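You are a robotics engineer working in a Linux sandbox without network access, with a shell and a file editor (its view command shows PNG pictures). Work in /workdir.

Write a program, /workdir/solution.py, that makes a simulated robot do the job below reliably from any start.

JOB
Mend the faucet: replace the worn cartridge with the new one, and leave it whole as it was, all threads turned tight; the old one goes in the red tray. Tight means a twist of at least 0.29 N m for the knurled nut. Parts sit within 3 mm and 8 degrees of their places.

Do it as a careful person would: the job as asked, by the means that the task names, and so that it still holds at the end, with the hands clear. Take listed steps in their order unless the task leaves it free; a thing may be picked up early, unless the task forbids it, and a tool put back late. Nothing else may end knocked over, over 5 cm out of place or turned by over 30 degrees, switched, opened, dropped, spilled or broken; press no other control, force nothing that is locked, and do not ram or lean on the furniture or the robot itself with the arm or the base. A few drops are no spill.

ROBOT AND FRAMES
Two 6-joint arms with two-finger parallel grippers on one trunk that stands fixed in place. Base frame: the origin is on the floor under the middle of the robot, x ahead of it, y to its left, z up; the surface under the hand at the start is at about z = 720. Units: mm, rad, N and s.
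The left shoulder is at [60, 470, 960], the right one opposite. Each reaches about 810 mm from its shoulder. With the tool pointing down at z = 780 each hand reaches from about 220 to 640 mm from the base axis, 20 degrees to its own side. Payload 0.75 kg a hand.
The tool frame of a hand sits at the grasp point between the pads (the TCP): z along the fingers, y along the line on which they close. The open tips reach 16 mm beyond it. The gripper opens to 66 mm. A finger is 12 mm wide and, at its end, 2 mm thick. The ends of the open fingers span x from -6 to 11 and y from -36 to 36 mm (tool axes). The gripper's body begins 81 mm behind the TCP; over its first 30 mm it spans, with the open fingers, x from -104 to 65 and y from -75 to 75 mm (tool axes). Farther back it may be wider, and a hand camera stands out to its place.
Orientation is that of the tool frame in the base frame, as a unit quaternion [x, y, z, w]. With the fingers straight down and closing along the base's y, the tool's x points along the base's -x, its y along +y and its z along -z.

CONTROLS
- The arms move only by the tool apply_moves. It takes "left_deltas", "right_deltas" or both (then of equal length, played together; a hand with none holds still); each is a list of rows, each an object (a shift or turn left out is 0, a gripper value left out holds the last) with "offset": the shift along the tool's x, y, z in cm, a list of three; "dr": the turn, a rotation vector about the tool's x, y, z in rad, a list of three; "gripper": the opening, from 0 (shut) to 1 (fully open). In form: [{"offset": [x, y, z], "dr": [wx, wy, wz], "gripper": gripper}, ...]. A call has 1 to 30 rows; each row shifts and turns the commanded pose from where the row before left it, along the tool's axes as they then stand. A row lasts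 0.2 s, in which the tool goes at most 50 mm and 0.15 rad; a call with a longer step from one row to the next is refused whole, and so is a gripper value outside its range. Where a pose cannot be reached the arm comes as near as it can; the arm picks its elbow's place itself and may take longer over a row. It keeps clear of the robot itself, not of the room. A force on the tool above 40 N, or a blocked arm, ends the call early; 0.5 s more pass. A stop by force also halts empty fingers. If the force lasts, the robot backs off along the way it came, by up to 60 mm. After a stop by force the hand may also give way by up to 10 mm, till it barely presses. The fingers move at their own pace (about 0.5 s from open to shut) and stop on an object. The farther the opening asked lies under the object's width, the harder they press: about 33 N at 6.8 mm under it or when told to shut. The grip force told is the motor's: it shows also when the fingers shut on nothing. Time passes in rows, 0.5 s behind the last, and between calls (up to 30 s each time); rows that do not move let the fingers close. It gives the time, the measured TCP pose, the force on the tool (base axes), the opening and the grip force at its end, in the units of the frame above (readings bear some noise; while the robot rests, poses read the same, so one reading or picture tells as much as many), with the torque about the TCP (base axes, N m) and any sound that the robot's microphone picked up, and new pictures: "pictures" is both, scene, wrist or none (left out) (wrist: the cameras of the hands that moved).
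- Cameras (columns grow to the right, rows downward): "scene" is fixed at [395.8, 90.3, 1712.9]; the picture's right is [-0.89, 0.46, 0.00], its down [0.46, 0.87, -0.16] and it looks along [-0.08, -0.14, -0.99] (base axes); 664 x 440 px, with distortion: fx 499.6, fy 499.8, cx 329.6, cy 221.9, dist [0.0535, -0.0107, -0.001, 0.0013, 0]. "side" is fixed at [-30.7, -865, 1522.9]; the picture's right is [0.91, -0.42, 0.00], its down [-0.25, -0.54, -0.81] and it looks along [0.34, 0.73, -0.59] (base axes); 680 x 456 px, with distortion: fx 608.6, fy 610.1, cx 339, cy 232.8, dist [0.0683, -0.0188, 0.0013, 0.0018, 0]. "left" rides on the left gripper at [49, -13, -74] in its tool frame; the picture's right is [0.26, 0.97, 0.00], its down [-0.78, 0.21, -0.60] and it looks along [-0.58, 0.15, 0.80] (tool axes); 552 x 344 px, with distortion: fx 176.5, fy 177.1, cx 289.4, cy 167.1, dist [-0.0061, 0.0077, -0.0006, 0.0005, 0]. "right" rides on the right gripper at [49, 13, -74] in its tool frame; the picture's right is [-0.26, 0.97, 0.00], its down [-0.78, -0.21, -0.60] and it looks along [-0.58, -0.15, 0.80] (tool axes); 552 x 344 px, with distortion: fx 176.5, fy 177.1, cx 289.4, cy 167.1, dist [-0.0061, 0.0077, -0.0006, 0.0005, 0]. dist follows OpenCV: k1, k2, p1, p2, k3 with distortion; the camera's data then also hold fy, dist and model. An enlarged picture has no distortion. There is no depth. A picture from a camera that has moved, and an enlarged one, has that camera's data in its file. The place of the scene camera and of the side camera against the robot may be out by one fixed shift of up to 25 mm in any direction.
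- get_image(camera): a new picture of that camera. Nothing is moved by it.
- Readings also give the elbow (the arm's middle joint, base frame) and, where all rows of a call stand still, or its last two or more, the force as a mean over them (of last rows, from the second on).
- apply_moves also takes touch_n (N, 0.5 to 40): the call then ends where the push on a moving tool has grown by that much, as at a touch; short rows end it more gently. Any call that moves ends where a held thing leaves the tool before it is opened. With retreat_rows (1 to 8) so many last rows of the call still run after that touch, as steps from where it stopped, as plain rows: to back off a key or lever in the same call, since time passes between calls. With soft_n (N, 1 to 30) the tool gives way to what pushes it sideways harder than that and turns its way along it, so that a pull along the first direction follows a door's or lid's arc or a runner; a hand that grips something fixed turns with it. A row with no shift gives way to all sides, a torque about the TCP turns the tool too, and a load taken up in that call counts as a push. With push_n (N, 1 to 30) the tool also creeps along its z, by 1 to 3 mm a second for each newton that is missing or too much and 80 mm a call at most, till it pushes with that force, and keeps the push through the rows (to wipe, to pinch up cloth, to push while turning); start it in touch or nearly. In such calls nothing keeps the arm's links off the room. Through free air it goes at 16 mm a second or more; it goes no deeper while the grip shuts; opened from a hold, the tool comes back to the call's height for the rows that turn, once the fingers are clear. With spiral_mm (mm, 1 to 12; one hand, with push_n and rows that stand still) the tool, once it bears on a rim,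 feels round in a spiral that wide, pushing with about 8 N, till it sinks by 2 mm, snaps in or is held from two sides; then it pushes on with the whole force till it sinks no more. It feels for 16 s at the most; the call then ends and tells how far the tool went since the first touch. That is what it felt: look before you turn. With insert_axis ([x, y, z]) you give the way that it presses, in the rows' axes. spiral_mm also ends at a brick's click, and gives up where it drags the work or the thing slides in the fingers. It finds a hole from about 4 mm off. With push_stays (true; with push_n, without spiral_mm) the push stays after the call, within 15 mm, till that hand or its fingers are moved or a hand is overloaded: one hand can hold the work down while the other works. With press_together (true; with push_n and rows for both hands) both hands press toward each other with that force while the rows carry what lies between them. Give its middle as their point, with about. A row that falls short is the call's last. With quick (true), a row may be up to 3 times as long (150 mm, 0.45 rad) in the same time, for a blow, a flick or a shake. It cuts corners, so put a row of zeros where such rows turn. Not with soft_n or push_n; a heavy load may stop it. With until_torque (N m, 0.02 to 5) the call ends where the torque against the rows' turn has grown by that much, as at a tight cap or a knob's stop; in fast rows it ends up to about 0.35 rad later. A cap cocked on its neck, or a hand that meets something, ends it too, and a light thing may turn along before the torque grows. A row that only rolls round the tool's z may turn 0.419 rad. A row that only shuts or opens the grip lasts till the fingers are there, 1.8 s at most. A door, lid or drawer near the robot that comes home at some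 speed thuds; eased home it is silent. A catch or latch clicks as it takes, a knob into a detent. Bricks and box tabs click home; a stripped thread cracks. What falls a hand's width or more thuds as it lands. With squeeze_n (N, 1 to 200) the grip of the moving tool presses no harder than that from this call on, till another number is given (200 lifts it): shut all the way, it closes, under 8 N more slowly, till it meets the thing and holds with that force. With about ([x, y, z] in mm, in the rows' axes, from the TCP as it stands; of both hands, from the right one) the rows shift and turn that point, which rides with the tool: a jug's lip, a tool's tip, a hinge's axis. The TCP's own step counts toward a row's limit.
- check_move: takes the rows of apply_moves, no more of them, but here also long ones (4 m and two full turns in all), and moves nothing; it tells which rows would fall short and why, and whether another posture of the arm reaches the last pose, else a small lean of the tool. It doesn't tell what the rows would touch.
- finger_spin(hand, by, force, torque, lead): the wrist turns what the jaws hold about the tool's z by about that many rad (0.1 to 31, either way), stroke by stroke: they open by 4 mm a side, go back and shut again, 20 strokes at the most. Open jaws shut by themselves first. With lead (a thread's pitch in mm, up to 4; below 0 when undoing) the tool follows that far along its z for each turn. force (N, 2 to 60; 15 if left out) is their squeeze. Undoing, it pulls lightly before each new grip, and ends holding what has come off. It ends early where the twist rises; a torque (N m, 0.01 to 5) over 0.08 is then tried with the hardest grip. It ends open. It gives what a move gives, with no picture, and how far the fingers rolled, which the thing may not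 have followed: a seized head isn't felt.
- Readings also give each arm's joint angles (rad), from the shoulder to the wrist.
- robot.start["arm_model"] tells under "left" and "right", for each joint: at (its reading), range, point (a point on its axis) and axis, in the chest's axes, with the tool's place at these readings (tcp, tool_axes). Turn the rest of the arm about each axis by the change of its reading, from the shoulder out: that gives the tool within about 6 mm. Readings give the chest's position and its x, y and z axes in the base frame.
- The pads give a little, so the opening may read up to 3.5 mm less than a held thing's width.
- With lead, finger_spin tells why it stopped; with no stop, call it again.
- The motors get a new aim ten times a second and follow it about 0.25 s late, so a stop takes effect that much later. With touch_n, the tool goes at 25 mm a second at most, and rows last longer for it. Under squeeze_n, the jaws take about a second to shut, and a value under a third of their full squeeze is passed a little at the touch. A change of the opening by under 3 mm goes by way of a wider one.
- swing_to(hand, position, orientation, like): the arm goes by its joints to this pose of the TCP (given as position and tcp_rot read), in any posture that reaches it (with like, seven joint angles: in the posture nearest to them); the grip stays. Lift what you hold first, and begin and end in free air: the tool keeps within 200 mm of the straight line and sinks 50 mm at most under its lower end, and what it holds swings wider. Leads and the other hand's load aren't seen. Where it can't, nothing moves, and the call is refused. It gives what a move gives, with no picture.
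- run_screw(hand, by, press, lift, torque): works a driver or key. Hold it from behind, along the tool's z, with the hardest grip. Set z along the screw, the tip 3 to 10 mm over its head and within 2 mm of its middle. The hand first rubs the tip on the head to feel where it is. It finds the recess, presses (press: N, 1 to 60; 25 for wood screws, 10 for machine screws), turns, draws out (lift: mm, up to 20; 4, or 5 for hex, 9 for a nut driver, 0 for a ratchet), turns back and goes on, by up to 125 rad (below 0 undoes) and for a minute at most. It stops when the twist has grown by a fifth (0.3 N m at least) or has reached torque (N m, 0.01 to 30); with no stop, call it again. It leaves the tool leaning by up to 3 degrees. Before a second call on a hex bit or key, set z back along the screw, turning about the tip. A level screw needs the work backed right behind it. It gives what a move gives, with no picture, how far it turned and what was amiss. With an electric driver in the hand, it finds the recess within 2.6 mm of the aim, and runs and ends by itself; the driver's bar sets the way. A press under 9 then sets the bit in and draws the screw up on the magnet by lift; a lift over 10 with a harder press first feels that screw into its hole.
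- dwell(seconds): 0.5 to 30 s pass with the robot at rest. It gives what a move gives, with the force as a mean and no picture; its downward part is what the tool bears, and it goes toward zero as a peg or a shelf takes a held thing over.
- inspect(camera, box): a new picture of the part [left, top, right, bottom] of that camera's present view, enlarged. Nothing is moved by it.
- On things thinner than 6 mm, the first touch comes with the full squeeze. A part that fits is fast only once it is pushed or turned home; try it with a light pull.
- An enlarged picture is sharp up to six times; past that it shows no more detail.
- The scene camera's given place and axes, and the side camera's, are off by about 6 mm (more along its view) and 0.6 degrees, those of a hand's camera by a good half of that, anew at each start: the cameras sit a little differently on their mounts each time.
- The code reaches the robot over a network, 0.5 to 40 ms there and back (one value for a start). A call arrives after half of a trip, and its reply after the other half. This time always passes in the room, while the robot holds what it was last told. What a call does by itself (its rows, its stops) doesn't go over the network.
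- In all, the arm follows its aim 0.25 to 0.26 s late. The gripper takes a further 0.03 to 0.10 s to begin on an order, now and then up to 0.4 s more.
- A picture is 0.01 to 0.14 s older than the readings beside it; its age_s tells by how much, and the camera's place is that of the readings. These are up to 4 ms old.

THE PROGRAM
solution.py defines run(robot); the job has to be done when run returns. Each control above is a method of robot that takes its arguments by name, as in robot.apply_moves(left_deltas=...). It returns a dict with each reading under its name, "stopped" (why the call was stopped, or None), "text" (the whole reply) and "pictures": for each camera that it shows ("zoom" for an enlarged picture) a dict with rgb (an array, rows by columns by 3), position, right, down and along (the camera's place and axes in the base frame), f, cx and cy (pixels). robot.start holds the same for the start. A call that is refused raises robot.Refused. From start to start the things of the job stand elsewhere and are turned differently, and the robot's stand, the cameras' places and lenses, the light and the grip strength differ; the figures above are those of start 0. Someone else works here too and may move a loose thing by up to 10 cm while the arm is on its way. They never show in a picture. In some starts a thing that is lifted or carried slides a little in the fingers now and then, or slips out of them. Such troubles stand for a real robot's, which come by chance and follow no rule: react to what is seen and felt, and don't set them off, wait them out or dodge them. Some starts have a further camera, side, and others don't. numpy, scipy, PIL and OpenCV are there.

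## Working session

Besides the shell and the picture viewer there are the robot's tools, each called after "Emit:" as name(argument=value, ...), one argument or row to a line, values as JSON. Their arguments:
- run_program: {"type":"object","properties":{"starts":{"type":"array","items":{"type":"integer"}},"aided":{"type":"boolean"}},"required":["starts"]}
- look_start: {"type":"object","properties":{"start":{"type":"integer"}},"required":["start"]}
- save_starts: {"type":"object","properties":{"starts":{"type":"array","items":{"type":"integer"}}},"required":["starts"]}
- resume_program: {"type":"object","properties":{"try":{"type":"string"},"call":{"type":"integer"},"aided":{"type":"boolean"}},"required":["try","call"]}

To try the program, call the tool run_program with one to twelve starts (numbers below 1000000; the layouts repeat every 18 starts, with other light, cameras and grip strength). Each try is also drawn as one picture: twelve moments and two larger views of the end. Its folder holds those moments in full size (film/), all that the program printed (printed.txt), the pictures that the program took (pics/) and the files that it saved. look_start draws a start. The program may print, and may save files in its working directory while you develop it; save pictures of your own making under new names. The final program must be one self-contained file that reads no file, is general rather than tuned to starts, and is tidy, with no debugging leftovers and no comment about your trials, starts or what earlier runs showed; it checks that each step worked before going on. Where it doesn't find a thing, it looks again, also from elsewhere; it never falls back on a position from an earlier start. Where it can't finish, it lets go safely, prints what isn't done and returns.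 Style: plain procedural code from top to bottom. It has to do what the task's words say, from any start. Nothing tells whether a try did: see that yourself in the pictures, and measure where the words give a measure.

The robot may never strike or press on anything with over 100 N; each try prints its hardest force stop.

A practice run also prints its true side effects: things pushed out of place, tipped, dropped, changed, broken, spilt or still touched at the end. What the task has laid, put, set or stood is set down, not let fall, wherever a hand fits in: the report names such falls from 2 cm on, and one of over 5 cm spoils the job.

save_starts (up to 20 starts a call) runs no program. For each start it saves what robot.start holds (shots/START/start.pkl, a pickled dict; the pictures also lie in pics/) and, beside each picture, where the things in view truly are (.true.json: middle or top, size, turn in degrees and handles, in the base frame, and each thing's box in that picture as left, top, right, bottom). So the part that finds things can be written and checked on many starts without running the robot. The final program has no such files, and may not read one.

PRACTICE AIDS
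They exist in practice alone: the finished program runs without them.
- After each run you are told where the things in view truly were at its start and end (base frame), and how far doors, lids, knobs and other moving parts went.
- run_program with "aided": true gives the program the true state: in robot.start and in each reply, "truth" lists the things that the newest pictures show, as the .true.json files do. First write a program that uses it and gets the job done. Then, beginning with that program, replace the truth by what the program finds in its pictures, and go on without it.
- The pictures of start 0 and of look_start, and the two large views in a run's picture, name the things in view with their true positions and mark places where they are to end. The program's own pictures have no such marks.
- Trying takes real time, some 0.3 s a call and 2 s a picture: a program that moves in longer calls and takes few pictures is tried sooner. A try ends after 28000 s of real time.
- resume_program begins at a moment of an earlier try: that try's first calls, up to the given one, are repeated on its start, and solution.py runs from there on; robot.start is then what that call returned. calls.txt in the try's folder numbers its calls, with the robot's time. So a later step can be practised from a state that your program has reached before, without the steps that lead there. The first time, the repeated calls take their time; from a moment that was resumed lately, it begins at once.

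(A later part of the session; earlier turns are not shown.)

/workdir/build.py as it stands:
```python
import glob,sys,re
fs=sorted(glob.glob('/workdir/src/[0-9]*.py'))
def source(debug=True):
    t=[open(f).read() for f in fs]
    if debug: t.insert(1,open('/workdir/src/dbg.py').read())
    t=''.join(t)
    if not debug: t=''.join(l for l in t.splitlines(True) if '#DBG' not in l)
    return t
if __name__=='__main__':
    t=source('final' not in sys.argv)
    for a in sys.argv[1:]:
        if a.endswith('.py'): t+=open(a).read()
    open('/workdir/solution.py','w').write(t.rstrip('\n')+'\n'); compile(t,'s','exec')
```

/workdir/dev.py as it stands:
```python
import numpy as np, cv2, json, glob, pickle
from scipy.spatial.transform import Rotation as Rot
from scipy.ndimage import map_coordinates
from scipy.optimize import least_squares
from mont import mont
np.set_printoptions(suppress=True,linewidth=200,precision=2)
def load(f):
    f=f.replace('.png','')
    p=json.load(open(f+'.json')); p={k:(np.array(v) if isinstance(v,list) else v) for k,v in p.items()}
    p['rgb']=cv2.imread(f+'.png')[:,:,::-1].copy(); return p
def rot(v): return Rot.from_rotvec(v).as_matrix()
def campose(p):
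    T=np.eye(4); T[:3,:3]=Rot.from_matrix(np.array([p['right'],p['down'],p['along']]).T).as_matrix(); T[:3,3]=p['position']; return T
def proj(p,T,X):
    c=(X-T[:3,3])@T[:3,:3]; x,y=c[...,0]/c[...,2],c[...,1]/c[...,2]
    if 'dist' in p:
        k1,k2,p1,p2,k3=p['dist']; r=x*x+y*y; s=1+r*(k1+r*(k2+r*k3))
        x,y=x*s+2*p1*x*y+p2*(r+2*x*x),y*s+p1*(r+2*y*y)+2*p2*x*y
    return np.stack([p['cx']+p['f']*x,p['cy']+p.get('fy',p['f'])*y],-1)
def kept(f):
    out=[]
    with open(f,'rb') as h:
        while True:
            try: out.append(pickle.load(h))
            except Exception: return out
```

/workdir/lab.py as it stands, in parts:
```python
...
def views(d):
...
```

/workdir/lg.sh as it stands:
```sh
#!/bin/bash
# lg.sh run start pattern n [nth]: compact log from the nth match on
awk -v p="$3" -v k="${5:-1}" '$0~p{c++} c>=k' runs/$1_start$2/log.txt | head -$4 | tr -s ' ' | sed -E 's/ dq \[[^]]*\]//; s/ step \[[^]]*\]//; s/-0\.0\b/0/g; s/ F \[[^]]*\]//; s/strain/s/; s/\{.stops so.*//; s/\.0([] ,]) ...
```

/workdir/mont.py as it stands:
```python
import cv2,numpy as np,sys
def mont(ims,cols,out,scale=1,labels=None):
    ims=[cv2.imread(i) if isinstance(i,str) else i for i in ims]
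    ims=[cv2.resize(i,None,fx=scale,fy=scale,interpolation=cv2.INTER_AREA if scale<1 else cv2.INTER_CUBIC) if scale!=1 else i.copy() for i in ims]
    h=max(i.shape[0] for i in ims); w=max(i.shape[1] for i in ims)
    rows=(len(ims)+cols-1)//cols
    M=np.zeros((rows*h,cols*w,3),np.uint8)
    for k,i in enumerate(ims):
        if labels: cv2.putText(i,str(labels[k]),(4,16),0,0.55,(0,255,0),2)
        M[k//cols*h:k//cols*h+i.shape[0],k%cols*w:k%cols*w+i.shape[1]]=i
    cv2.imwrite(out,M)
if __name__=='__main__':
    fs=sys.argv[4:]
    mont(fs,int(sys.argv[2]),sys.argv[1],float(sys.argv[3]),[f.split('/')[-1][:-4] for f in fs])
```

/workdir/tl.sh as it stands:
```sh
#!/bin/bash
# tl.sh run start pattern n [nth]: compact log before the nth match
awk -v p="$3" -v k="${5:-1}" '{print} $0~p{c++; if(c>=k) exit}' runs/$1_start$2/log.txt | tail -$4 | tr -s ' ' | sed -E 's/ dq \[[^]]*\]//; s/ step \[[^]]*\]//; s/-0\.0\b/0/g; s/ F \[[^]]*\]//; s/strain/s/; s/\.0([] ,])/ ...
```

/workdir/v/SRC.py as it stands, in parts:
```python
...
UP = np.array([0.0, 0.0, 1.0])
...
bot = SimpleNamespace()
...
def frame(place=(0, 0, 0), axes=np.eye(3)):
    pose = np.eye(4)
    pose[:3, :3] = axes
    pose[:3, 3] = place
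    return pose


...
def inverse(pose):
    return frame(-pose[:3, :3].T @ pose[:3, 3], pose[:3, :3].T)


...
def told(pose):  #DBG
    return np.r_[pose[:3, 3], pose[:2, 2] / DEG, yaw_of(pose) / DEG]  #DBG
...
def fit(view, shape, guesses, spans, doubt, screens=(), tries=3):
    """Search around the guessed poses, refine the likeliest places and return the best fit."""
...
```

View /workdir/runs/024_start8/film.png

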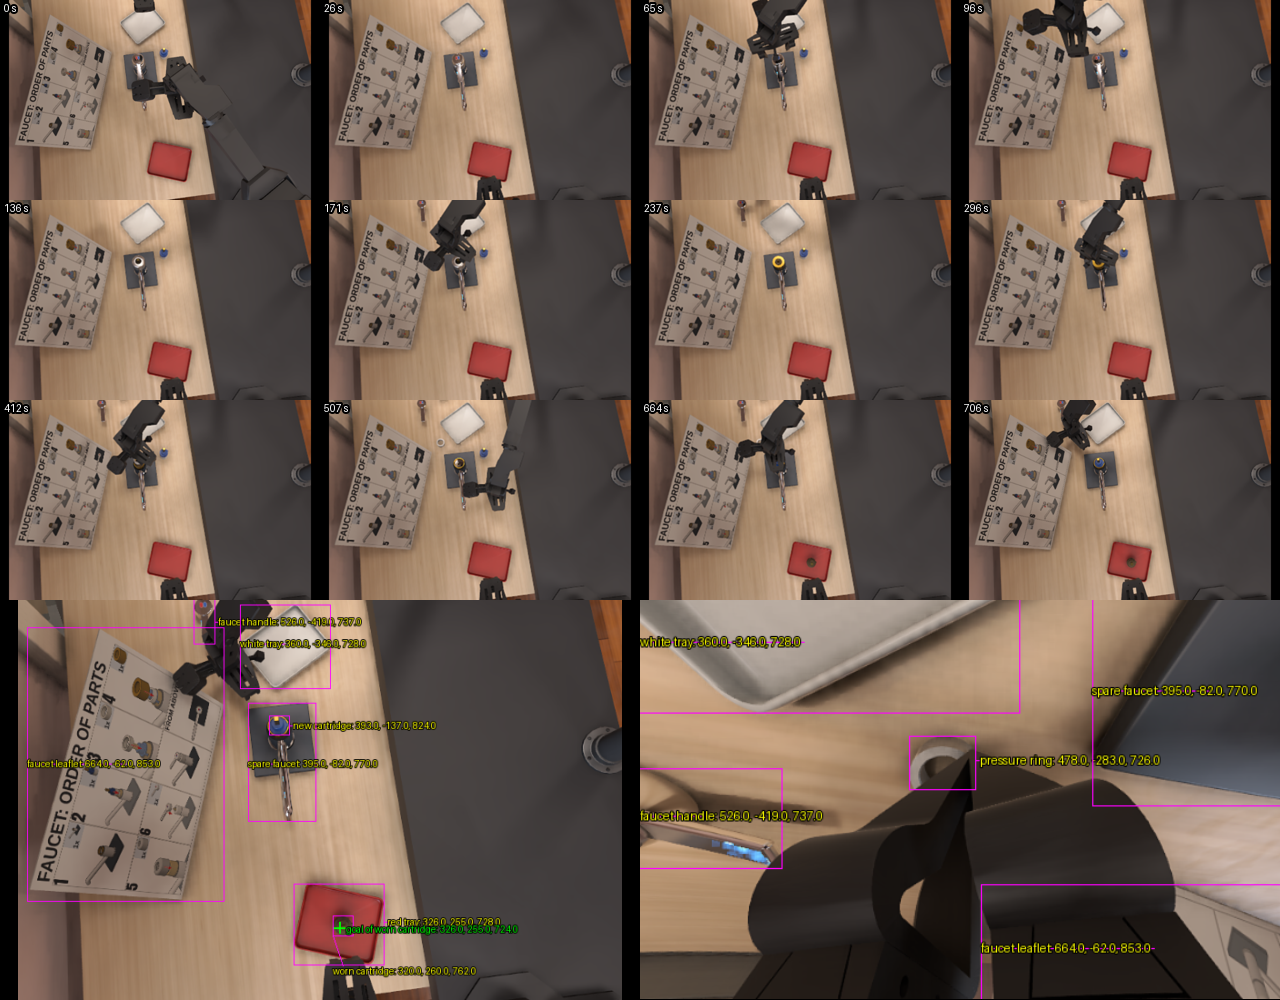

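```bash
cd /workdir && cat > d7.py <<'EOF'
from lab import *
import sys
from collections import defaultdict
R=defaultdict(list)
for d in sorted(glob.glob('runs/024_*'))[int(sys.argv[1])::2]:
    V,get=views(d); F=kept(d+'/fits.pkl'); P={p.name:p for p in bot.parts}; cnt=defaultdict(int)
    for a,b in zip(F,F[1:]):
        if a[0]==b[0] and a[1]=='faucet' and b[1]!='faucet' and b[3] and b[3][1]!='held':
            p=P[b[1]]; v=get(a[0]); fp=a[2].pose; old=told(inverse(fp)@b[2].pose); cnt[p.name]+=1
            g=fp@frame(UP*(p.seat[2,3]+2)); tilt=.05 if p is bot.handle else .005; row=[old[2],b[2].quality,np.hypot(*old[:2])]
            for db in (.3,.1):
                f=fit(v,p.shape,[g],(1.1,1.1,6),[db,db,5,tilt,tilt,.3],b[3][2]); t=told(inverse(fp)@f.pose); row+=[t[2],f.quality,np.hypot(*t[:2])]
            R[p.name+(str(cnt[p.name]) if p is bot.nut else '')].append(row)
pickle.dump(R,open(f'v/d7_{sys.argv[1]}.pkl','wb'))
EOF
python3 d7.py 0 & python3 d7.py 1; wait; python3 - <<'EOF'
import pickle,numpy as np
np.set_printoptions(precision=2,suppress=True,linewidth=200)
A,B=[pickle.load(open(f'/workdir/v/d7_{i}.pkl','rb')) for i in (0,1)]
for k in A:
    X=np.array(A[k]+B[k]); print(f'{k:15}',len(X),*[f'| z {X[:,i].min():.1f} {np.median(X[:,i]):.1f} {X[:,i].max():.1f} q {X[:,i+1].min():.2f} {np.median(X[:,i+1]):.2f} r {X[:,i+2].max():.1f}' for i in (0,3,6)])
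EOF
```

```text
handle          44 | z 123.1 126.4 129.1 q 0.64 0.77 r 3.2 | z 125.5 126.9 128.6 q 0.66 0.77 r 1.0 | z 124.7 126.9 128.5 q 0.62 0.74 r 0.1
dome            44 | z 85.8 86.4 87.7 q 0.80 0.88 r 0.6 | z 85.8 86.4 87.8 q 0.80 0.88 r 0.5 | z 85.7 86.1 87.6 q 0.79 0.88 r 0.2
nut1            12 | z 90.9 91.2 91.5 q 0.91 0.93 r 0.3 | z 90.9 91.2 91.5 q 0.91 0.93 r 0.2 | z 90.7 91.1 91.3 q 0.91 0.92 r 0.1
nut2            12 | z 90.4 90.5 90.6 q 0.92 0.94 r 0.1 | z 90.3 90.5 90.6 q 0.92 0.94 r 0.1 | z 90.3 90.5 90.6 q 0.92 0.94 r 0.1
nut3            12 | z 89.8 89.9 90.1 q 0.86 0.89 r 0.1 | z 89.8 89.9 90.1 q 0.84 0.89 r 0.1 | z 89.8 89.9 90.0 q 0.86 0.89 r 0.0
nut4            12 | z 91.1 91.2 91.4 q 0.83 0.88 r 0.1 | z 91.1 91.2 91.4 q 0.83 0.88 r 0.1 | z 91.1 91.3 91.4 q 0.83 0.88 r 0.1
nut5            12 | z 92.5 92.6 92.8 q 0.85 0.87 r 0.1 | z 92.5 92.6 92.8 q 0.85 0.87 r 0.1 | z 92.5 92.6 92.7 q 0.84 0.87 r 0.0
nut6            12 | z 93.8 94.0 94.2 q 0.85 0.87 r 0.1 | z 93.8 94.0 94.2 q 0.85 0.87 r 0.1 | z 93.8 94.0 94.1 q 0.84 0.87 r 0.1
ring            46 | z 101.5 102.0 104.1 q 0.89 0.93 r 1.4 | z 101.6 102.2 103.9 q 0.88 0.93 r 1.1 | z 101.0 102.2 104.2 q 0.75 0.91 r 0.4
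worn cartridge  36 | z 60.4 66.3 74.3 q 0.60 0.79 r 5.3 | z 65.3 66.4 71.1 q 0.62 0.78 r 0.5 | z 65.5 66.9 70.1 q 0.63 0.77 r 0.1
new cartridge   11 | z 60.4 66.1 67.0 q 0.70 0.79 r 4.3 | z 65.7 66.5 66.8 q 0.66 0.77 r 0.4 | z 65.9 66.5 67.0 q 0.66 0.74 r 0.1
nut7            9 | z 94.3 94.4 94.5 q 0.84 0.88 r 0.3 | z 94.3 94.4 94.5 q 0.84 0.88 r 0.3 | z 94.3 94.4 94.5 q 0.84 0.88 r 0.2
nut8            9 | z 94.2 94.3 94.6 q 0.85 0.89 r 0.3 | z 94.2 94.3 94.6 q 0.85 0.90 r 0.2 | z 94.2 94.3 94.5 q 0.84 0.90 r 0.1
nut9            9 | z 92.9 93.0 93.3 q 0.84 0.90 r 0.2 | z 92.9 93.0 93.3 q 0.83 0.90 r 0.2 | z 92.9 93.0 93.3 q 0.83 0.90 r 0.1
nut10           9 | z 91.6 91.7 92.0 q 0.86 0.90 r 0.3 | z 91.6 91.7 92.0 q 0.85 0.89 r 0.2 | z 91.6 91.7 92.0 q 0.84 0.89 r 0.1
nut11           9 | z 90.3 90.4 90.7 q 0.84 0.89 r 0.2 | z 90.3 90.4 90.7 q 0.84 0.89 r 0.2 | z 90.3 90.4 90.7 q 0.84 0.89 r 0.1
nut12           9 | z 89.7 89.8 89.9 q 0.84 0.87 r 0.2 | z 89.7 89.8 89.9 q 0.84 0.87 r 0.1 | z 89.7 89.8 90.0 q 0.84 0.87 r 0.1
```

```bash
cd /workdir && cat > d8.py <<'EOF'
import sys,glob,re,numpy as np
from collections import defaultdict
Q=defaultdict(list)
for f in sorted(glob.glob(f'runs/{sys.argv[1]}_*/log.txt')):
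    out=[];prev=None
    L=[l for l in open(f) if l.startswith('    held')]
    for l,nx in zip(L,L[1:]+['']):
        m=re.match(r'\s+held (\d+) (.*) q (\S+) \[(.*)\]',l); d=np.array(m[4].split(),float)
        if nx.split()[1:2]==[m[1]]: continue
        Q[m[2]].append(float(m[3]))
        if float(m[3])<.68 or np.abs(d[:3]).max()>2.5 or abs(d[4])>3: out.append(f'{m[1]} {m[2][:6]} q{m[3]} {d[[0,2,4]].round(1)}')
    if out: print(f.split('/')[1][4:],' | '.join(out))
print({k:np.percentile(v,[0,10,50]).round(2).tolist() for k,v in Q.items()})
EOF
python3 d8.py 024; python3 d8.py 023; for f in runs/024_*/log.txt; do echo -n "${f:14:3} "; grep -E "== lower|feel|pressed" $f | sed -E 's/== lower (left|right) (\w+).*/| \2/; s/ +feel ([0-9]).*/\1/; s/ +pressed \[\S+ \S+ (\S+).*/z\1/' | tr '\n' ' '; echo; done
```

```text
start1 24 handle q0.71 [-3.3  1.  -3.5] | 26 handle q0.67 [ 0.4 -0.6 -0.4] | 43 nut q0.8 [ 1.1 -0.9  0.7]
start11 24 handle q0.69 [-2.   0.1 -4.3] | 44 nut q0.82 [ 2.7 -0.8 -0.3] | 83 new ca q0.82 [ 2.9 -2.  -0.1] | 86 new ca q0.83 [ 1.  -2.9 -6.8]
start16 27 handle q0.64 [-0.8  1.9  1.3] | 43 nut q0.86 [-2.  -0.7  3.3] | 118 handle q0.67 [-0.2  0.2  0.6] | 119 handle q0.66 [-0.1  0.2  0.6] | 120 handle q0.66 [-0.5  0.7 -1.6]
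start2 34 dome q0.85 [ 0.6  4.2 -1.2]
start22 43 nut q0.84 [-2.6  0.2 -0.7] | 71 worn c q0.84 [ 0.2  3.9 -0. ] | 89 ring q0.9 [ 0.3  3.5 -0.2]
start25 43 nut q0.86 [-3.5 -0.9 -0.4] | 75 worn c q0.82 [-0.2  3.3  0.3]
start3 24 handle q0.77 [-2.2  0.4 -3.8]
start30 44 nut q0.84 [-2.6  0.1  0.9] | 52 ring q0.89 [0.2 4.4 0.6] | 66 worn c q0.82 [0.3 4.7 0.1] | 68 worn c q0.83 [-0.4  2.8  0.2]
start32 80 new ca q0.84 [3.1 0.1 0. ] | 98 nut q0.79 [ 0.3  3.1 -0.7]
start33 109 dome q0.9 [-0.7  4.6 -0.7] | 111 dome q0.87 [-0.3  4.1  1.3]
start8 26 handle q0.64 [-0.   0.1  0.2] | 62 worn c q0.71 [-1.7  3.9 -0.1]
{'handle': [0.64, 0.69, 0.75], 'dome': [0.69, 0.81, 0.86], 'nut': [0.79, 0.81, 0.86], 'ring': [0.81, 0.86, 0.88], 'worn cartridge': [0.7, 0.75, 0.82], 'new cartridge': [0.75, 0.8, 0.84]}
start11 24 handle q0.74 [ 0.8 -4.4 -0.7] | 44 nut q0.83 [ 2.6  0.4 -0.8]
start16 27 handle q0.67 [-1.   1.7  1.9]
start3 24 handle q0.76 [-1.9  0.4 -3.5]
start8 26 handle q0.6 [-1.4  0.7 -4.9] | 27 handle q0.73 [0.3 0.7 7.7] | 47 nut q0.87 [ 1.4  3.3 -0.8]
start9 24 handle q0.52 [-1.7  2.1 -2.1] | 27 handle q0.72 [ 2.  -2.7  2.5] | 44 nut q0.85 [-4.1  4.5 -0.2]
{'handle': [0.52, 0.67, 0.73], 'dome': [0.68, 0.77, 0.85], 'nut': [0.83, 0.83, 0.84], 'ring': [0.83, 0.84, 0.88], 'worn cartridge': [0.72, 0.81, 0.86], 'new cartridge': [0.8, 0.82, 0.84]}
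1/l 
11/ | new 3 5 8 0 3 5 8 z64.2 | ring 3 z101.7 | nut 3 z94.1 
16/ | new 3 z64.9 | ring 3 z101.8 | nut 3 z94.4 | dome 3 z85.8 | handle 3 5 8 0 z123.3 
17/ | new 3 z67.0 | ring 3 z102.4 | nut 3 z94.6 | dome 3 z86.3 | handle 3 5 z125.8 
2/l | new 3 z65.8 | ring 3 z101.9 
22/ | new 3 z64.7 | ring 3 z101.6 | nut 3 5 z93.4 | dome 3 z85.5 | handle 3 5 z124.8 
25/ | new 3 z65.4 | ring 3 z101.7 | nut 3 z93.7 | dome 3 5 z84.8 | handle 3 5 8 0 z124.7 
3/l | new 3 z64.7 | ring 3 z101.6 | nut 3 z94.3 | dome 3 z86.0 | handle 3 5 z123.9 
30/ | new 3 z65.1 | ring 3 z101.2 | nut 3 z92.3 | dome 3 z85.5 | handle 3 5 8 z123.7 
32/ | new 3 z65.7 | ring 3 z101.7 | nut 3 5 8 z92.2 | dome 3 z86.1 | handle 3 z126.3 
33/ | new 3 z64.9 | ring 3 z101.3 | nut 3 z94.1 | dome 3 5 z86.1 | handle 3 5 8 0 z123.3 
8/l | new 3 5 8 z63.8 
```

```bash
cd /workdir && for s in 16 25 33 30; do grep -A400 "== lower.*handle" runs/024_start$s/log.txt | grep -E "feel|pressed|ON" | tr -s ' ' | tr '\n' ' '; echo; done; grep -A400 "== lower.*new" runs/024_start8/log.txt | grep -E "feel|pressed|ON" | tr -s ' '| tr '\n' ' '; echo; ./lg.sh 024 11 "== lower" 150 | cut -c1-135 | tail -n +6
```

```text
 feel 3 [-0.4 -1.6 138.6 -0.1 0.2 -0.0]  feel 5 [-0.8 -1.7 137.9 -0.1 0.3 -0.7]  feel 8 [-1.2 -0.1 127.5 0.4 -0.4 -0.2]  feel 0 [-1.2 -0.2 123.3 0.4 -0.6 -0.5]  pressed [-0.9 -0.3 123.3 0.6 -0.5 -0.3]  ON handle [-0.1 1.2 125.7 1.3 0.6 -2.9] 
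 feel 3 [1.4 1.6 141.5 -0.2 -0.9 -0.1]  feel 5 [1.7 2.8 141.4 -0.4 -0.9 -0.2]  feel 8 [-2.0 2.5 130.3 0.3 -0.1 -0.0]  feel 0 [-1.9 3.0 124.7 0.2 0.1 -0.0]  pressed [-1.7 3.0 124.7 0.4 0.0 0.1]  ON handle [0.8 1.3 126.3 -0.7 0.2 -2.0] 
 feel 3 [2.2 0.8 138.4 -0.3 -0.1 0.1]  feel 5 [2.4 -2.0 133.6 0.0 0.5 -0.4]  feel 8 [2.2 -0.3 127.8 0.0 0.5 0.0]  feel 0 [0.9 -3.3 123.2 0.7 1.2 -0.3]  pressed [1.0 -3.0 123.3 0.7 1.0 0.1]  ON handle [0.2 -0.2 126.6 -0.6 2.2 -1.6] 
 feel 3 [1.5 -4.4 139.6 -0.6 0.7 -0.1]  feel 5 [0.1 1.0 130.1 0.6 -0.6 -0.1]  feel 8 [-0.2 1.5 123.9 0.7 -1.1 -0.3]  pressed [0.1 1.3 123.7 0.7 -1.0 0.1]  ON handle [0.1 -0.3 126.4 1.6 2.5 -0.5] 
 feel 3 [2.5 1.2 99.3 -0.2 0.0 -0.0]  feel 5 [1.4 0.7 98.3 0.1 0.2 -0.2]  feel 8 [-1.5 0.5 65.4 1.0 0.9 -0.2]  pressed [-0.2 0.6 63.8 0.7 0.6 -0.2]  ON new cartridge [4.0 -1.5 60.4 0.1 0.1 3.1] 
 held 84 new cartridge q 0.87 [0 0.1 -0.1 0 0.2 0.6] span 4
 see 84 new cartridge q 0.87 [484.6 -78.5 845.7 -0.5 -0.3 1.3] TRUE [489, -84, 885] -89 1 [847, 923]
 see 84 faucet q 0.89 [487.9 -81.8 719.6 0.1 0 1.2] TRUE [495, -30, 770] -90 0 [720, 820]
 . 620.1 r 5 [487.5 -76.7 910.4] lag [2 4 20 -2 -6 -2] -0.07 w 8.1 33.5 
 travel [0.2 -0.5 1.8 -0.1 -0.1 -0.2]
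 settled [0.3 -0.5 -3.2 -0.1 -0.1 -0.2] 0
 . 621.2 r 3 [488.6 -76.9 906.5] lag [2 6 13 -4 -1 3] -0.08 w 8.1 32.3  nudge [0.3 -0.5 -7.2 -0.1 -0.1 -0.2] rise -5 s 0.0
 . 622.1 r 2 [489 -76.5 906.3] lag [2 2 11 -4 -1 5] 0.05 w 8.1 32.9  nudge [-0.5 0 -3.3 0.2 -0.2 0.1] rise -3.03 s 0.0
 . 623.1 r 2 [487.7 -77.2 899.7] lag [1 7 14 -2 -1 -1] -0.09 w 8.1 32.5  nudge [-1.1 -0.5 -3.1 0.1 -0.1 0.2] rise -2.84 s 0.0
 crept [0.8 0.7 3.5 0.5 -0.7 -0.2] s 0.0
 held 85 new cartridge q 0.88 [0 0 -0.2 0 0 0.2] span 4
 see 85 new cartridge q 0.88 [484.8 -84 826.5 0.7 0.6 1.4] TRUE [491, -89, 866] -89 1 [827, 904]
 see 85 faucet q 0.9 [487.7 -81.7 719.4 0.1 -0.1 1.3] TRUE [495, -30, 770] -90 0 [720, 820]
 crept [3.1 2.2 -0.7 0.7 -0.7 -0.1] s 0.0
 . 624.1 r 1 [489.6 -75.8 899.9] lag [1 9 10 -2 1 -1] -0.01 w 8.1 32.7  nudge [3.1 2.2 -0.7 0.7 -0.7 -0.1] rise 0 s 0.0
 . 624.8 r 1 [488.8 -77 898.9] lag [1 11 9 -4 2 -2] -0.04 w 8.1 33.5  nudge [-1.6 -1.1 -1.1 0.2 -0.3 0.1] rise 0 s 0.0
 . 625.5 r 1 [488.7 -77.1 898.9] lag [0 14 2 -4 9 -1] 0.01 w 8.1 33  nudge [-0.6 0.5 -0.1 0.5 -0.5 -0.1] rise 0 s 0.0
 . 626.2 r 1 [489 -76 897.5] lag [0 19 -1 -2 5 -3] 0.04 w 8.1 32.8  nudge [-0.4 0.6 -0.1 0.6 -0.5 0] rise 0 s 0.0
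 settled [-0.9 -0.9 1.4 0.2 -0.4 0] 3
 . 627 r 1 [488 -76.7 893.9] lag [0 20 3 -2 3 -4] 0.07 w 8.1 33.5  nudge [-0.9 -0.9 -1.1 0.2 -0.4 0] rise -1.5 s 0.0
 crept [0.3 0.2 2.4 0.4 -0.6 -0.1] s 0.0
 settled [0.3 0.2 2.4 0.4 -0.6 -0.1] 0
 . 627.7 r 1 [488.1 -76.7 892.5] lag [0 22 -2 -2 7 -4] 0.03 w 8.1 33.4  nudge [0.3 0.2 -2.1 0.4 -0.6 -0.1] rise -1.5 s 0.0
 crept [0.3 0.1 -0.7 0.4 -0.6 0] s 0.0
 . 628.6 r 2 [488.5 -76.4 891.7] lag [-1 19 0 0 5 -5] 0.07 w 8.1 32.2  nudge [0 0 -35.1 0 0 0] rise -2.5 s 0.0
 . 629.5 r 2 [488.9 -76.1 891.6] lag [-1 15 0 0 3 -5] 0.08 w 8.1 32.8  nudge [-0.6 -0.6 -34.3 -0.2 0.1 0] rise -2.5 s 0.0
 . 630.5 r 2 [488.8 -76.1 891.6] lag [-1 10 2 0 -1 -5] 0.11 w 8.1 32.9  nudge [-1.1 -1 -34.1 -0.3 0.2 0] rise -2.5 s 0.0
 . 631.4 r 2 [488.8 -76 891.5] lag [0 5 3 0 -5 -5] -0.04 w 8.1 33.1  nudge [-1.1 -1 -34.1 -0.4 0.3 0] rise -2.5 s 0.0
 . 632.3 r 2 [488.7 -76.1 891.5] lag [0 2 1 0 -4 -4] 0.04 w 8.1 33.2  nudge [-1.2 -1.3 -34 -0.4 0.4 0] rise -2.5 s 0.0
 . 633 r 1 [488.7 -76 891.5] lag [0 -3 2 0 -5 -4] -0.03 w 8.1 33.2 
 . 633.8 r 1 [488.7 -75.9 891.4] lag [0 -7 1 0 -6 -2] 0.06 w 8.1 32.7 
 crept [-1 -1.3 -33.9 -0.4 0.3 0.1] s -1.41
 feel 3 [0.8 1.2 98.9 0.3 0 -0.1]
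 . 640.3 r 30 [487.4 -77 890.5] lag [0 -3 -5 0 9 9] 0.02 w 8.1 33.6 
 crept [0 0 -33.1 0 0 0] s -1.14
 feel 5 [-1.4 -0.5 98.1 0.9 0.5 -0.6]
 . 646.8 r 30 [490.1 -76.3 889.4] lag [-1 -1 -3 -2 -6 2] 0.03 w 8.1 32.8 
 . 647.8 r 2 [490.2 -76 889.4] lag [-1 -5 -5 -1 -4 1] 0.05 w 8.1 33.1  nudge [0 0 -32 0 0 0] rise -2.5 s -0.76
 crept [-0.2 -0.4 -32 -0.1 0 -0.1] s -1.56
 feel 8 [2.4 1 97 0.2 0.1 -0.3]
 . 654.3 r 30 [491 -82.1 879] lag [-6 10 0 -13 2 13] -0.22 w 8.1 33.1 
 . 655.2 r 2 [490.9 -81.8 878.9] lag [-6 7 -2 -11 5 8] -0.03 w 8.1 32.8  nudge [0 0 -21.7 0 0 0] rise -2.5 s 0.0
 . 655.9 r 1 [491.2 -81.1 878.5] lag [-6 3 0 -9 0 6] -0.02 w 8.1 33 
 . 656.6 r 1 [491.1 -80.3 877.2] lag [-6 -1 4 -6 -7 4] -0.09 w 8.1 33.1 
 . 657.6 r 2 [491.1 -80.4 877] lag [-4 -3 0 -6 -6 0] 0.06 w 8.1 33.3  nudge [-0.3 -2.4 -19.8 -0.5 0.1 -0.4] rise -2.5 s -0.1
 . 658.3 r 1 [490.8 -80 876.2] lag [-4 -7 2 -4 -8 0] -0.05 w 8.1 33.2 
 crept [0.1 -2.8 -18.9 -0.6 0 -0.4] s -1.4
 feel 0 [1.9 -4.2 83.9 1 0.9 -0.7]
 . 659.6 r 4 [489.9 -80.3 876.8] lag [-3 53 15 -5 -20 -4] -0.09 w 8.1 32.8  nudge [0 0 23.5 0 0 0] rise 4 s -1.4
 . 660.8 r 3 [489.2 -80.7 877.1] lag [-3 59 18 -5 -20 -7] -0.03 w 8.1 32.8  nudge [0.7 0.2 23 0 0.1 -0.2] rise 4 s 0.0
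 . 661.6 r 1 [489.5 -80.9 884.9] lag [-2 57 8 -8 -6 -5] -0.05 w 8.1 33.1 
 . 662.9 r 3 [488.9 -80.9 890.2] lag [-3 57 4 -5 4 -1] 0.09 w 8.1 32.6  nudge [0.9 0.9 14.9 0.1 0.3 -0.3] rise 4 s 0.0
 . 664 r 3 [489.1 -80.2 895.2] lag [-2 47 19 -2 -9 3] 0.04 w 8.1 33.2  nudge [1.9 0.8 9.6 -0.1 0 0.1] rise 4 s 0.0
 . 665 r 2 [489.1 -80.3 898.8] lag [-1 45 25 -2 -12 4] -0.11 w 8.1 33.2  nudge [1.1 -0.7 4.6 -0.7 0.5 0.3] rise 3.93 s 0.0
 . 665.7 r 1 [488.9 -80.8 899.7] lag [0 40 35 -3 -18 6] -0.08 w 8.1 33  nudge [1.1 -0.5 1 -0.6 0.5 0.1] rise 1.4 s 0.0
 crept [1.3 0.1 0.1 -0.5 0.5 0.1] s 0.0
 held 86 new cartridge q 0.83 [1 0 -2.9 0.2 -6.8 0] span 4
 see 86 new cartridge q 0.83 [486.1 -79.6 829.6 0.4 -6.4 0.4] TRUE [492, -89, 869] -91 7 [829, 908]
 see 86 faucet q 0.93 [487.6 -81.8 719.8 0.1 -0.1 1.2] TRUE [495, -30, 770] -90 0 [720, 820]
 . 666.9 r 2 [490.5 -80 897.7] lag [-1 6 20 4 -7 2] -0.11 w 8.1 32.8  nudge [1.6 -2.3 -3.4 -6.3 -0.4 0.8] rise -1.5 s 0.0
 . 667.7 r 1 [491.1 -82.1 896.5] lag [-4 9 14 3 -4 -4] -0.06 w 8.1 32.9  nudge [-2.4 -3.3 -1.1 -5.8 -0.7 0.2] rise -1.45 s 0.0
 crept [-2.7 0.3 0.1 -4.6 -0.9 -0.1] s 0.0
 . 668.4 r 1 [488.4 -80.5 895.8] lag [-2 2 28 0 -15 -7] -0.05 w 8.1 33  nudge [-2.7 0.3 0.1 -4.6 -0.9 -0.1] rise 0 s 0.0
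 . 669.1 r 1 [488 -80.2 895.3] lag [-4 7 21 4 -7 -11] -0.03 w 8.1 32.7  nudge [-0.3 -0.1 0.8 -3.6 -0.6 -0.3] rise 0 s 0.0
 . 669.8 r 1 [488.7 -78.6 895.8] lag [-4 4 26 4 -14 -4] -0.03 w 8.1 32.8  nudge [0.5 0.5 1.3 -2.9 -0.9 -0.2] rise 0 s 0.0
 . 670.6 r 1 [487.4 -78 895.5] lag [-2 1 32 1 -18 -5] -0.01 w 8.1 33.1  nudge [-0.9 -0.4 0.7 -2.4 -0.4 0.4] rise 0 s 0.0
 settled [0.2 0.1 0.9 -1.5 -0.2 -0.1] 3
 . 671.3 r 1 [487.5 -77 893.9] lag [-4 3 29 6 -16 -7] 0 w 8.1 32.8  nudge [0.2 0.1 -1.6 -1.5 -0.2 -0.1] rise -1.5 s 0.0
 crept [0.3 -0.5 0.1 -1.2 -0.4 0] s 0.0
 . 672.1 r 1 [487.3 -76.7 894.4] lag [-3 6 22 5 -10 -4] -0.01 w 8.1 32.8  nudge [0.3 -0.5 0.1 -1.2 -0.4 0] rise 0 s 0.0
 settled [0.4 -0.2 -0.5 -0.6 -0.3 0.1] 1
 . 672.8 r 1 [487.7 -76.2 893.9] lag [-3 8 15 7 -5 -3] 0.05 w 8.1 33  nudge [0.4 -0.2 -5 -0.6 -0.3 0.1] rise -1.5 s 0.0
 . 673.6 r 1 [488.5 -76.8 893.5] lag [-3 6 14 1 -6 -2] 0.07 w 8.1 32.8  nudge [0 -0.7 -4.5 -0.6 -0.3 0.1] rise -1.5 s 0.0
 . 674.3 r 1 [488.5 -76.6 891.6] lag [-3 4 20 -1 -13 -2] 0.06 w 8.1 33.3  nudge [-1.2 0.3 -4.1 -0.3 0 0.1] rise -1.5 s 0.0
 . 675 r 1 [487.3 -77.2 889] lag [-4 4 23 1 -12 -3] 0.01 w 8.1 32.8  nudge [-1.3 0.1 -2.2 -0.3 0.1 0] rise -1.5 s 0.0
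 crept [0.5 1 0.4 -0.1 -0.3 0] s 0.0
 . 675.9 r 2 [487.3 -77.1 888.8] lag [-4 1 21 1 -8 -3] 0.02 w 8.1 33.1  nudge [0 0 -34 0 0 0] rise -2.5 s 0.0
 . 676.9 r 2 [487.2 -76.9 888.9] lag [-3 -3 19 -1 -5 -1] 0.01 w 8.1 33.1  nudge [0 -0.1 -33.9 0 0 0] rise -2.5 s 0.0
 . 677.8 r 2 [487.7 -76.5 888.5] lag [-3 -5 17 -1 -5 0] 0.05 w 8.1 33.2  nudge [-0.1 -0.2 -33.9 0.1 0.1 0.1] rise -2.5 s 0.0
 . 678.7 r 1 [488 -75.7 888.6] lag [-2 -4 6 -1 0 0] 0 w 8.1 32.8 
 . 679.4 r 1 [488.7 -74.6 888] lag [-2 -8 7 0 -7 0] 0.03 w 8.1 33.1 
 crept [-1.9 -2.9 -33 -0.3 0.4 0] s -1.02
 feel 3 [1.5 1.8 98 -0.1 -0.3 0]
 . 686 r 30 [487.2 -75.1 887.5] lag [-1 -6 6 1 1 0] -0.07 w 8.1 32.8 
 . 686.9 r 2 [487.7 -74.7 887.3] lag [-1 -7 0 1 4 -3] 0.07 w 8.1 32.6  nudge [0 0 -32.5 0 0 0] rise -2.5 s -0.86
 crept [-0.6 -0.5 -32.4 -0.1 0.1 -0.2] s -1.6
 feel 5 [0.2 1.6 97.4 0.2 -0.2 0.2]
 . 693.5 r 30 [488.3 -73.4 878.9] lag [1 2 10 -3 -17 0] -0.05 w 8.1 32.8 
 . 694.4 r 2 [488.3 -73.7 876.7] lag [1 -1 15 -3 -19 -1] 0.01 w 8.1 33.4  nudge [0 0 -24 0 0 0] rise -2.5 s 0.0
 . 695.3 r 2 [488.5 -73.7 876] lag [0 -3 13 -3 -15 -3] 0.02 w 8.1 33.2  nudge [0 0.4 -21.8 0 0 -0.1] rise -2.5 s 0.0
 . 696.2 r 2 [488.5 -73.8 872.7] lag [-1 -6 21 -2 -22 -4] 0.01 w 8.1 32.9  nudge [-0.1 0.4 -21 0 0 -0.1] rise -2.5 s 0.0
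 . 697.1 r 2 [488.6 -73.6 870.8] lag [-1 -8 23 -2 -23 -4] 0.07 w 8.1 33.2  nudge [-0.2 0.4 -17.8 0 0 0] rise -2.5 s 0.0
 . 698.1 r 2 [488.8 -73.6 867.1] lag [-2 -1 13 -2 -15 -5] 0.04 w 8.1 33.4  nudge [-0.2 0.3 -15.9 0 0 0] rise -2.5 s 0.0
 . 699 r 2 [488.8 -73.4 865] lag [-2 0 10 -3 -13 -5] 0.08 w 8.1 32.6  nudge [-0.2 0.5 -12.2 0.2 -0.3 0] rise -2.5 s 0.0
 . 699.9 r 2 [489.2 -73.4 863] lag [-3 0 8 -2 -11 -6] 0.04 w 8.1 32.9  nudge [-0.2 0.4 -10 0.3 -0.3 0] rise -2.5 s 0.0
 . 700.9 r 2 [489 -73.3 858.9] lag [-3 0 14 -2 -17 -7] 0.08 w 8.1 33.2  nudge [-0.4 0.4 -8 0.3 -0.3 0] rise -2.5 s 0.0
 . 701.8 r 2 [489.1 -73.4 856.9] lag [-4 -2 16 -2 -18 -7] 0.05 w 8.1 33.1  nudge [-0.2 0.3 -3.9 0.3 -0.4 0] rise -2.5 s 0.0
```

```bash
cd /workdir && cat > d9.py <<'EOF'
from lab import *
import sys
from collections import defaultdict
R=defaultdict(list)
for d in sorted(glob.glob('runs/024_*'))[int(sys.argv[1])::2]:
    V,get=views(d); F=kept(d+'/fits.pkl'); P={p.name:p for p in bot.parts}
    nxt={'worn cartridge':'ring','new cartridge':'ring','ring':'nut','nut':'dome','dome':'handle'}
    cnt=defaultdict(int)
    for a,b in zip(F,F[1:]):
        if a[0]==b[0] and a[1]=='faucet' and b[1] in nxt and b[3] and b[3][1]!='held':
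            cnt[b[1]]+=1
            if cnt[b[1]]>2: continue
            p=P[nxt[b[1]]]; v=get(a[0]); fp=a[2].pose
            g=fp@frame(UP*(p.seat[2,3]+p.rim)/2); tilt=.05 if p is bot.handle else .005
            f=fit(v,p.shape,[g],(1.1,1.1,(p.rim-p.seat[2,3])/2+3),[.3,.3,5,tilt,tilt,.3],b[3][2]+[(P[b[1]].shape,b[2].pose)])
            R[p.name+' '+V[a[0]][5][-1]].append(round(f.quality,2))
for k in R: print(k,np.sort(R[k]))
EOF
python3 d9.py 0 > v/o0 & python3 d9.py 1; wait; cat v/o0;  grep -h "  see" runs/024_*/log.txt | awk '{n=$3; for(i=1;i<=NF;i++) if($i=="q"){print n, $(i+1)}}' | sort -k1,1 -k2,2n | awk '{c[$1]++; if(c[$1]<=8) a[$1]=a[$1]" "$2} END{for(k in a) print k, c[k], a[k]}'
```

```text
handle look_down [0.25 0.26 0.28 0.3  0.36 0.36]
handle check [0.25 0.25 0.25 0.34 0.38 0.4 ]
dome look_down [0.63 0.63 0.64 0.64 0.66 0.66]
dome undo_nut [0.61 0.61 0.63 0.63 0.64 0.65]
nut look_down [0.31 0.34 0.34 0.37 0.4  0.43]
nut check [0.33 0.33 0.33 0.35 0.38 0.44]
ring look_down [0.59 0.6  0.64 0.65 0.67 0.69]
ring check [0.59 0.6  0.64 0.65 0.65 0.69]
ring put_on [0.45 0.48 0.48 0.49 0.55 0.58]
handle look_down [0.26 0.3  0.32 0.33 0.36 0.39]
handle check [0.27 0.3  0.32 0.35 0.37 0.41]
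dome look_down [0.59 0.6  0.63 0.63 0.65 0.67]
dome undo_nut [0.54 0.58 0.59 0.61 0.64 0.66]
nut look_down [0.33 0.36 0.37 0.38 0.38 0.4 ]
nut check [0.31 0.35 0.37 0.37 0.38 0.38]
ring look_down [0.6  0.63 0.64 0.65 0.66 0.69]
ring check [0.49 0.63 0.63 0.66 0.69 0.73]
ring put_on [0.47 0.47 0.55 0.55 0.61]
faucet 544  0.37 0.38 0.4 0.41 0.41 0.42 0.43 0.43
nut 241  0.2 0.79 0.79 0.8 0.81 0.81 0.81 0.81
new 107  0.7 0.72 0.75 0.75 0.75 0.76 0.76 0.76
ring 168  0.71 0.73 0.74 0.76 0.76 0.78 0.78 0.78
worn 152  0.6 0.65 0.7 0.7 0.7 0.71 0.71 0.71
dome 152  0.28 0.59 0.69 0.69 0.71 0.72 0.73 0.73
handle 160  0.63 0.64 0.64 0.64 0.64 0.66 0.66 0.66
```

```bash
cd /workdir && python3 - <<'EOF'
from dev import *
for s,ns in ((2,[34]),(22,[71,89]),(25,[75]),(30,[52,66,68]),(32,[98]),(33,[109,111]),(8,[62])):
    V={v[0]:v[-1] for v in kept(f'runs/024_start{s}/views.pkl')}
    print(s,[V[n][-3:] for n in ns])
EOF
./tl.sh 023 5 Traceback 14 | cut -c1-150
```

```text
2 [['take_off', 'park', 'hover']]
22 [['run', 'discard_worn', 'hover'], ['put_on', 'lower_onto_faucet', 'measure']]
25 [['run', 'discard_worn', 'put_down']]
30 [['take_off', 'fetch', 'pick_up'], ['run', 'discard_worn', 'hover'], ['run', 'discard_worn', 'put_down']]
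32 [['put_on', 'lower_onto_faucet', 'measure']]
33 [['put_on', 'fetch', 'pick_up'], ['put_on', 'lower_onto_faucet', 'measure']]
8 [['discard_worn', 'fetch', 'pick_up']]
 . 122.8 r 3 [444.5 -78.4 870.5] lag [1 60 11 -3 -9 3] 0.06 w 41.9 32.8 
 . 123.9 r 3 [444.6 -78.6 872.8] lag [1 65 7 -3 -5 3] 0 w 41.9 33.4  nudge [0.4 0.1 15.4 0 0.2 0] rise 4 s 1.33
 . 125 r 3 [444.1 -78.2 881] lag [1 56 9 0 -3 3] -0.03 w 41.9 32.6  nudge [0.3 0.3 13.2 0.1 0.1 0] rise 4 s 2.39
 . 126.2 r 3 [444.6 -78.6 884.1] lag [1 60 6 0 0 3] -0.01 w 41.9 32.2  nudge [0.8 -0.1 4.9 -0.3 0.3 0] rise 4 s 0.56
 . 127.1 r 2 [445.3 -77.9 889.7] lag [1 52 9 0 -4 3] 0.02 w 41.9 33.1  nudge [0.3 0.2 1.8 -0.3 0.3 0] rise 2.33 s 1.24
 crept [-0.6 -0.6 -3.7 -0.7 0.7 0] s 0.0
 crept [0 0 -2.7 0 0 0] s 0.0
 . 129.2 r 6 [446.4 -77.8 922.5] lag [1 52 15 -5 -8 3] 0.01 w 0 25.3 STOP stopped in row 6 (right hand): the held thing left the tool; the commanded p
 set_aim 129.9 [0 23 3 0 4 0] 
Traceback (most recent call last):
```

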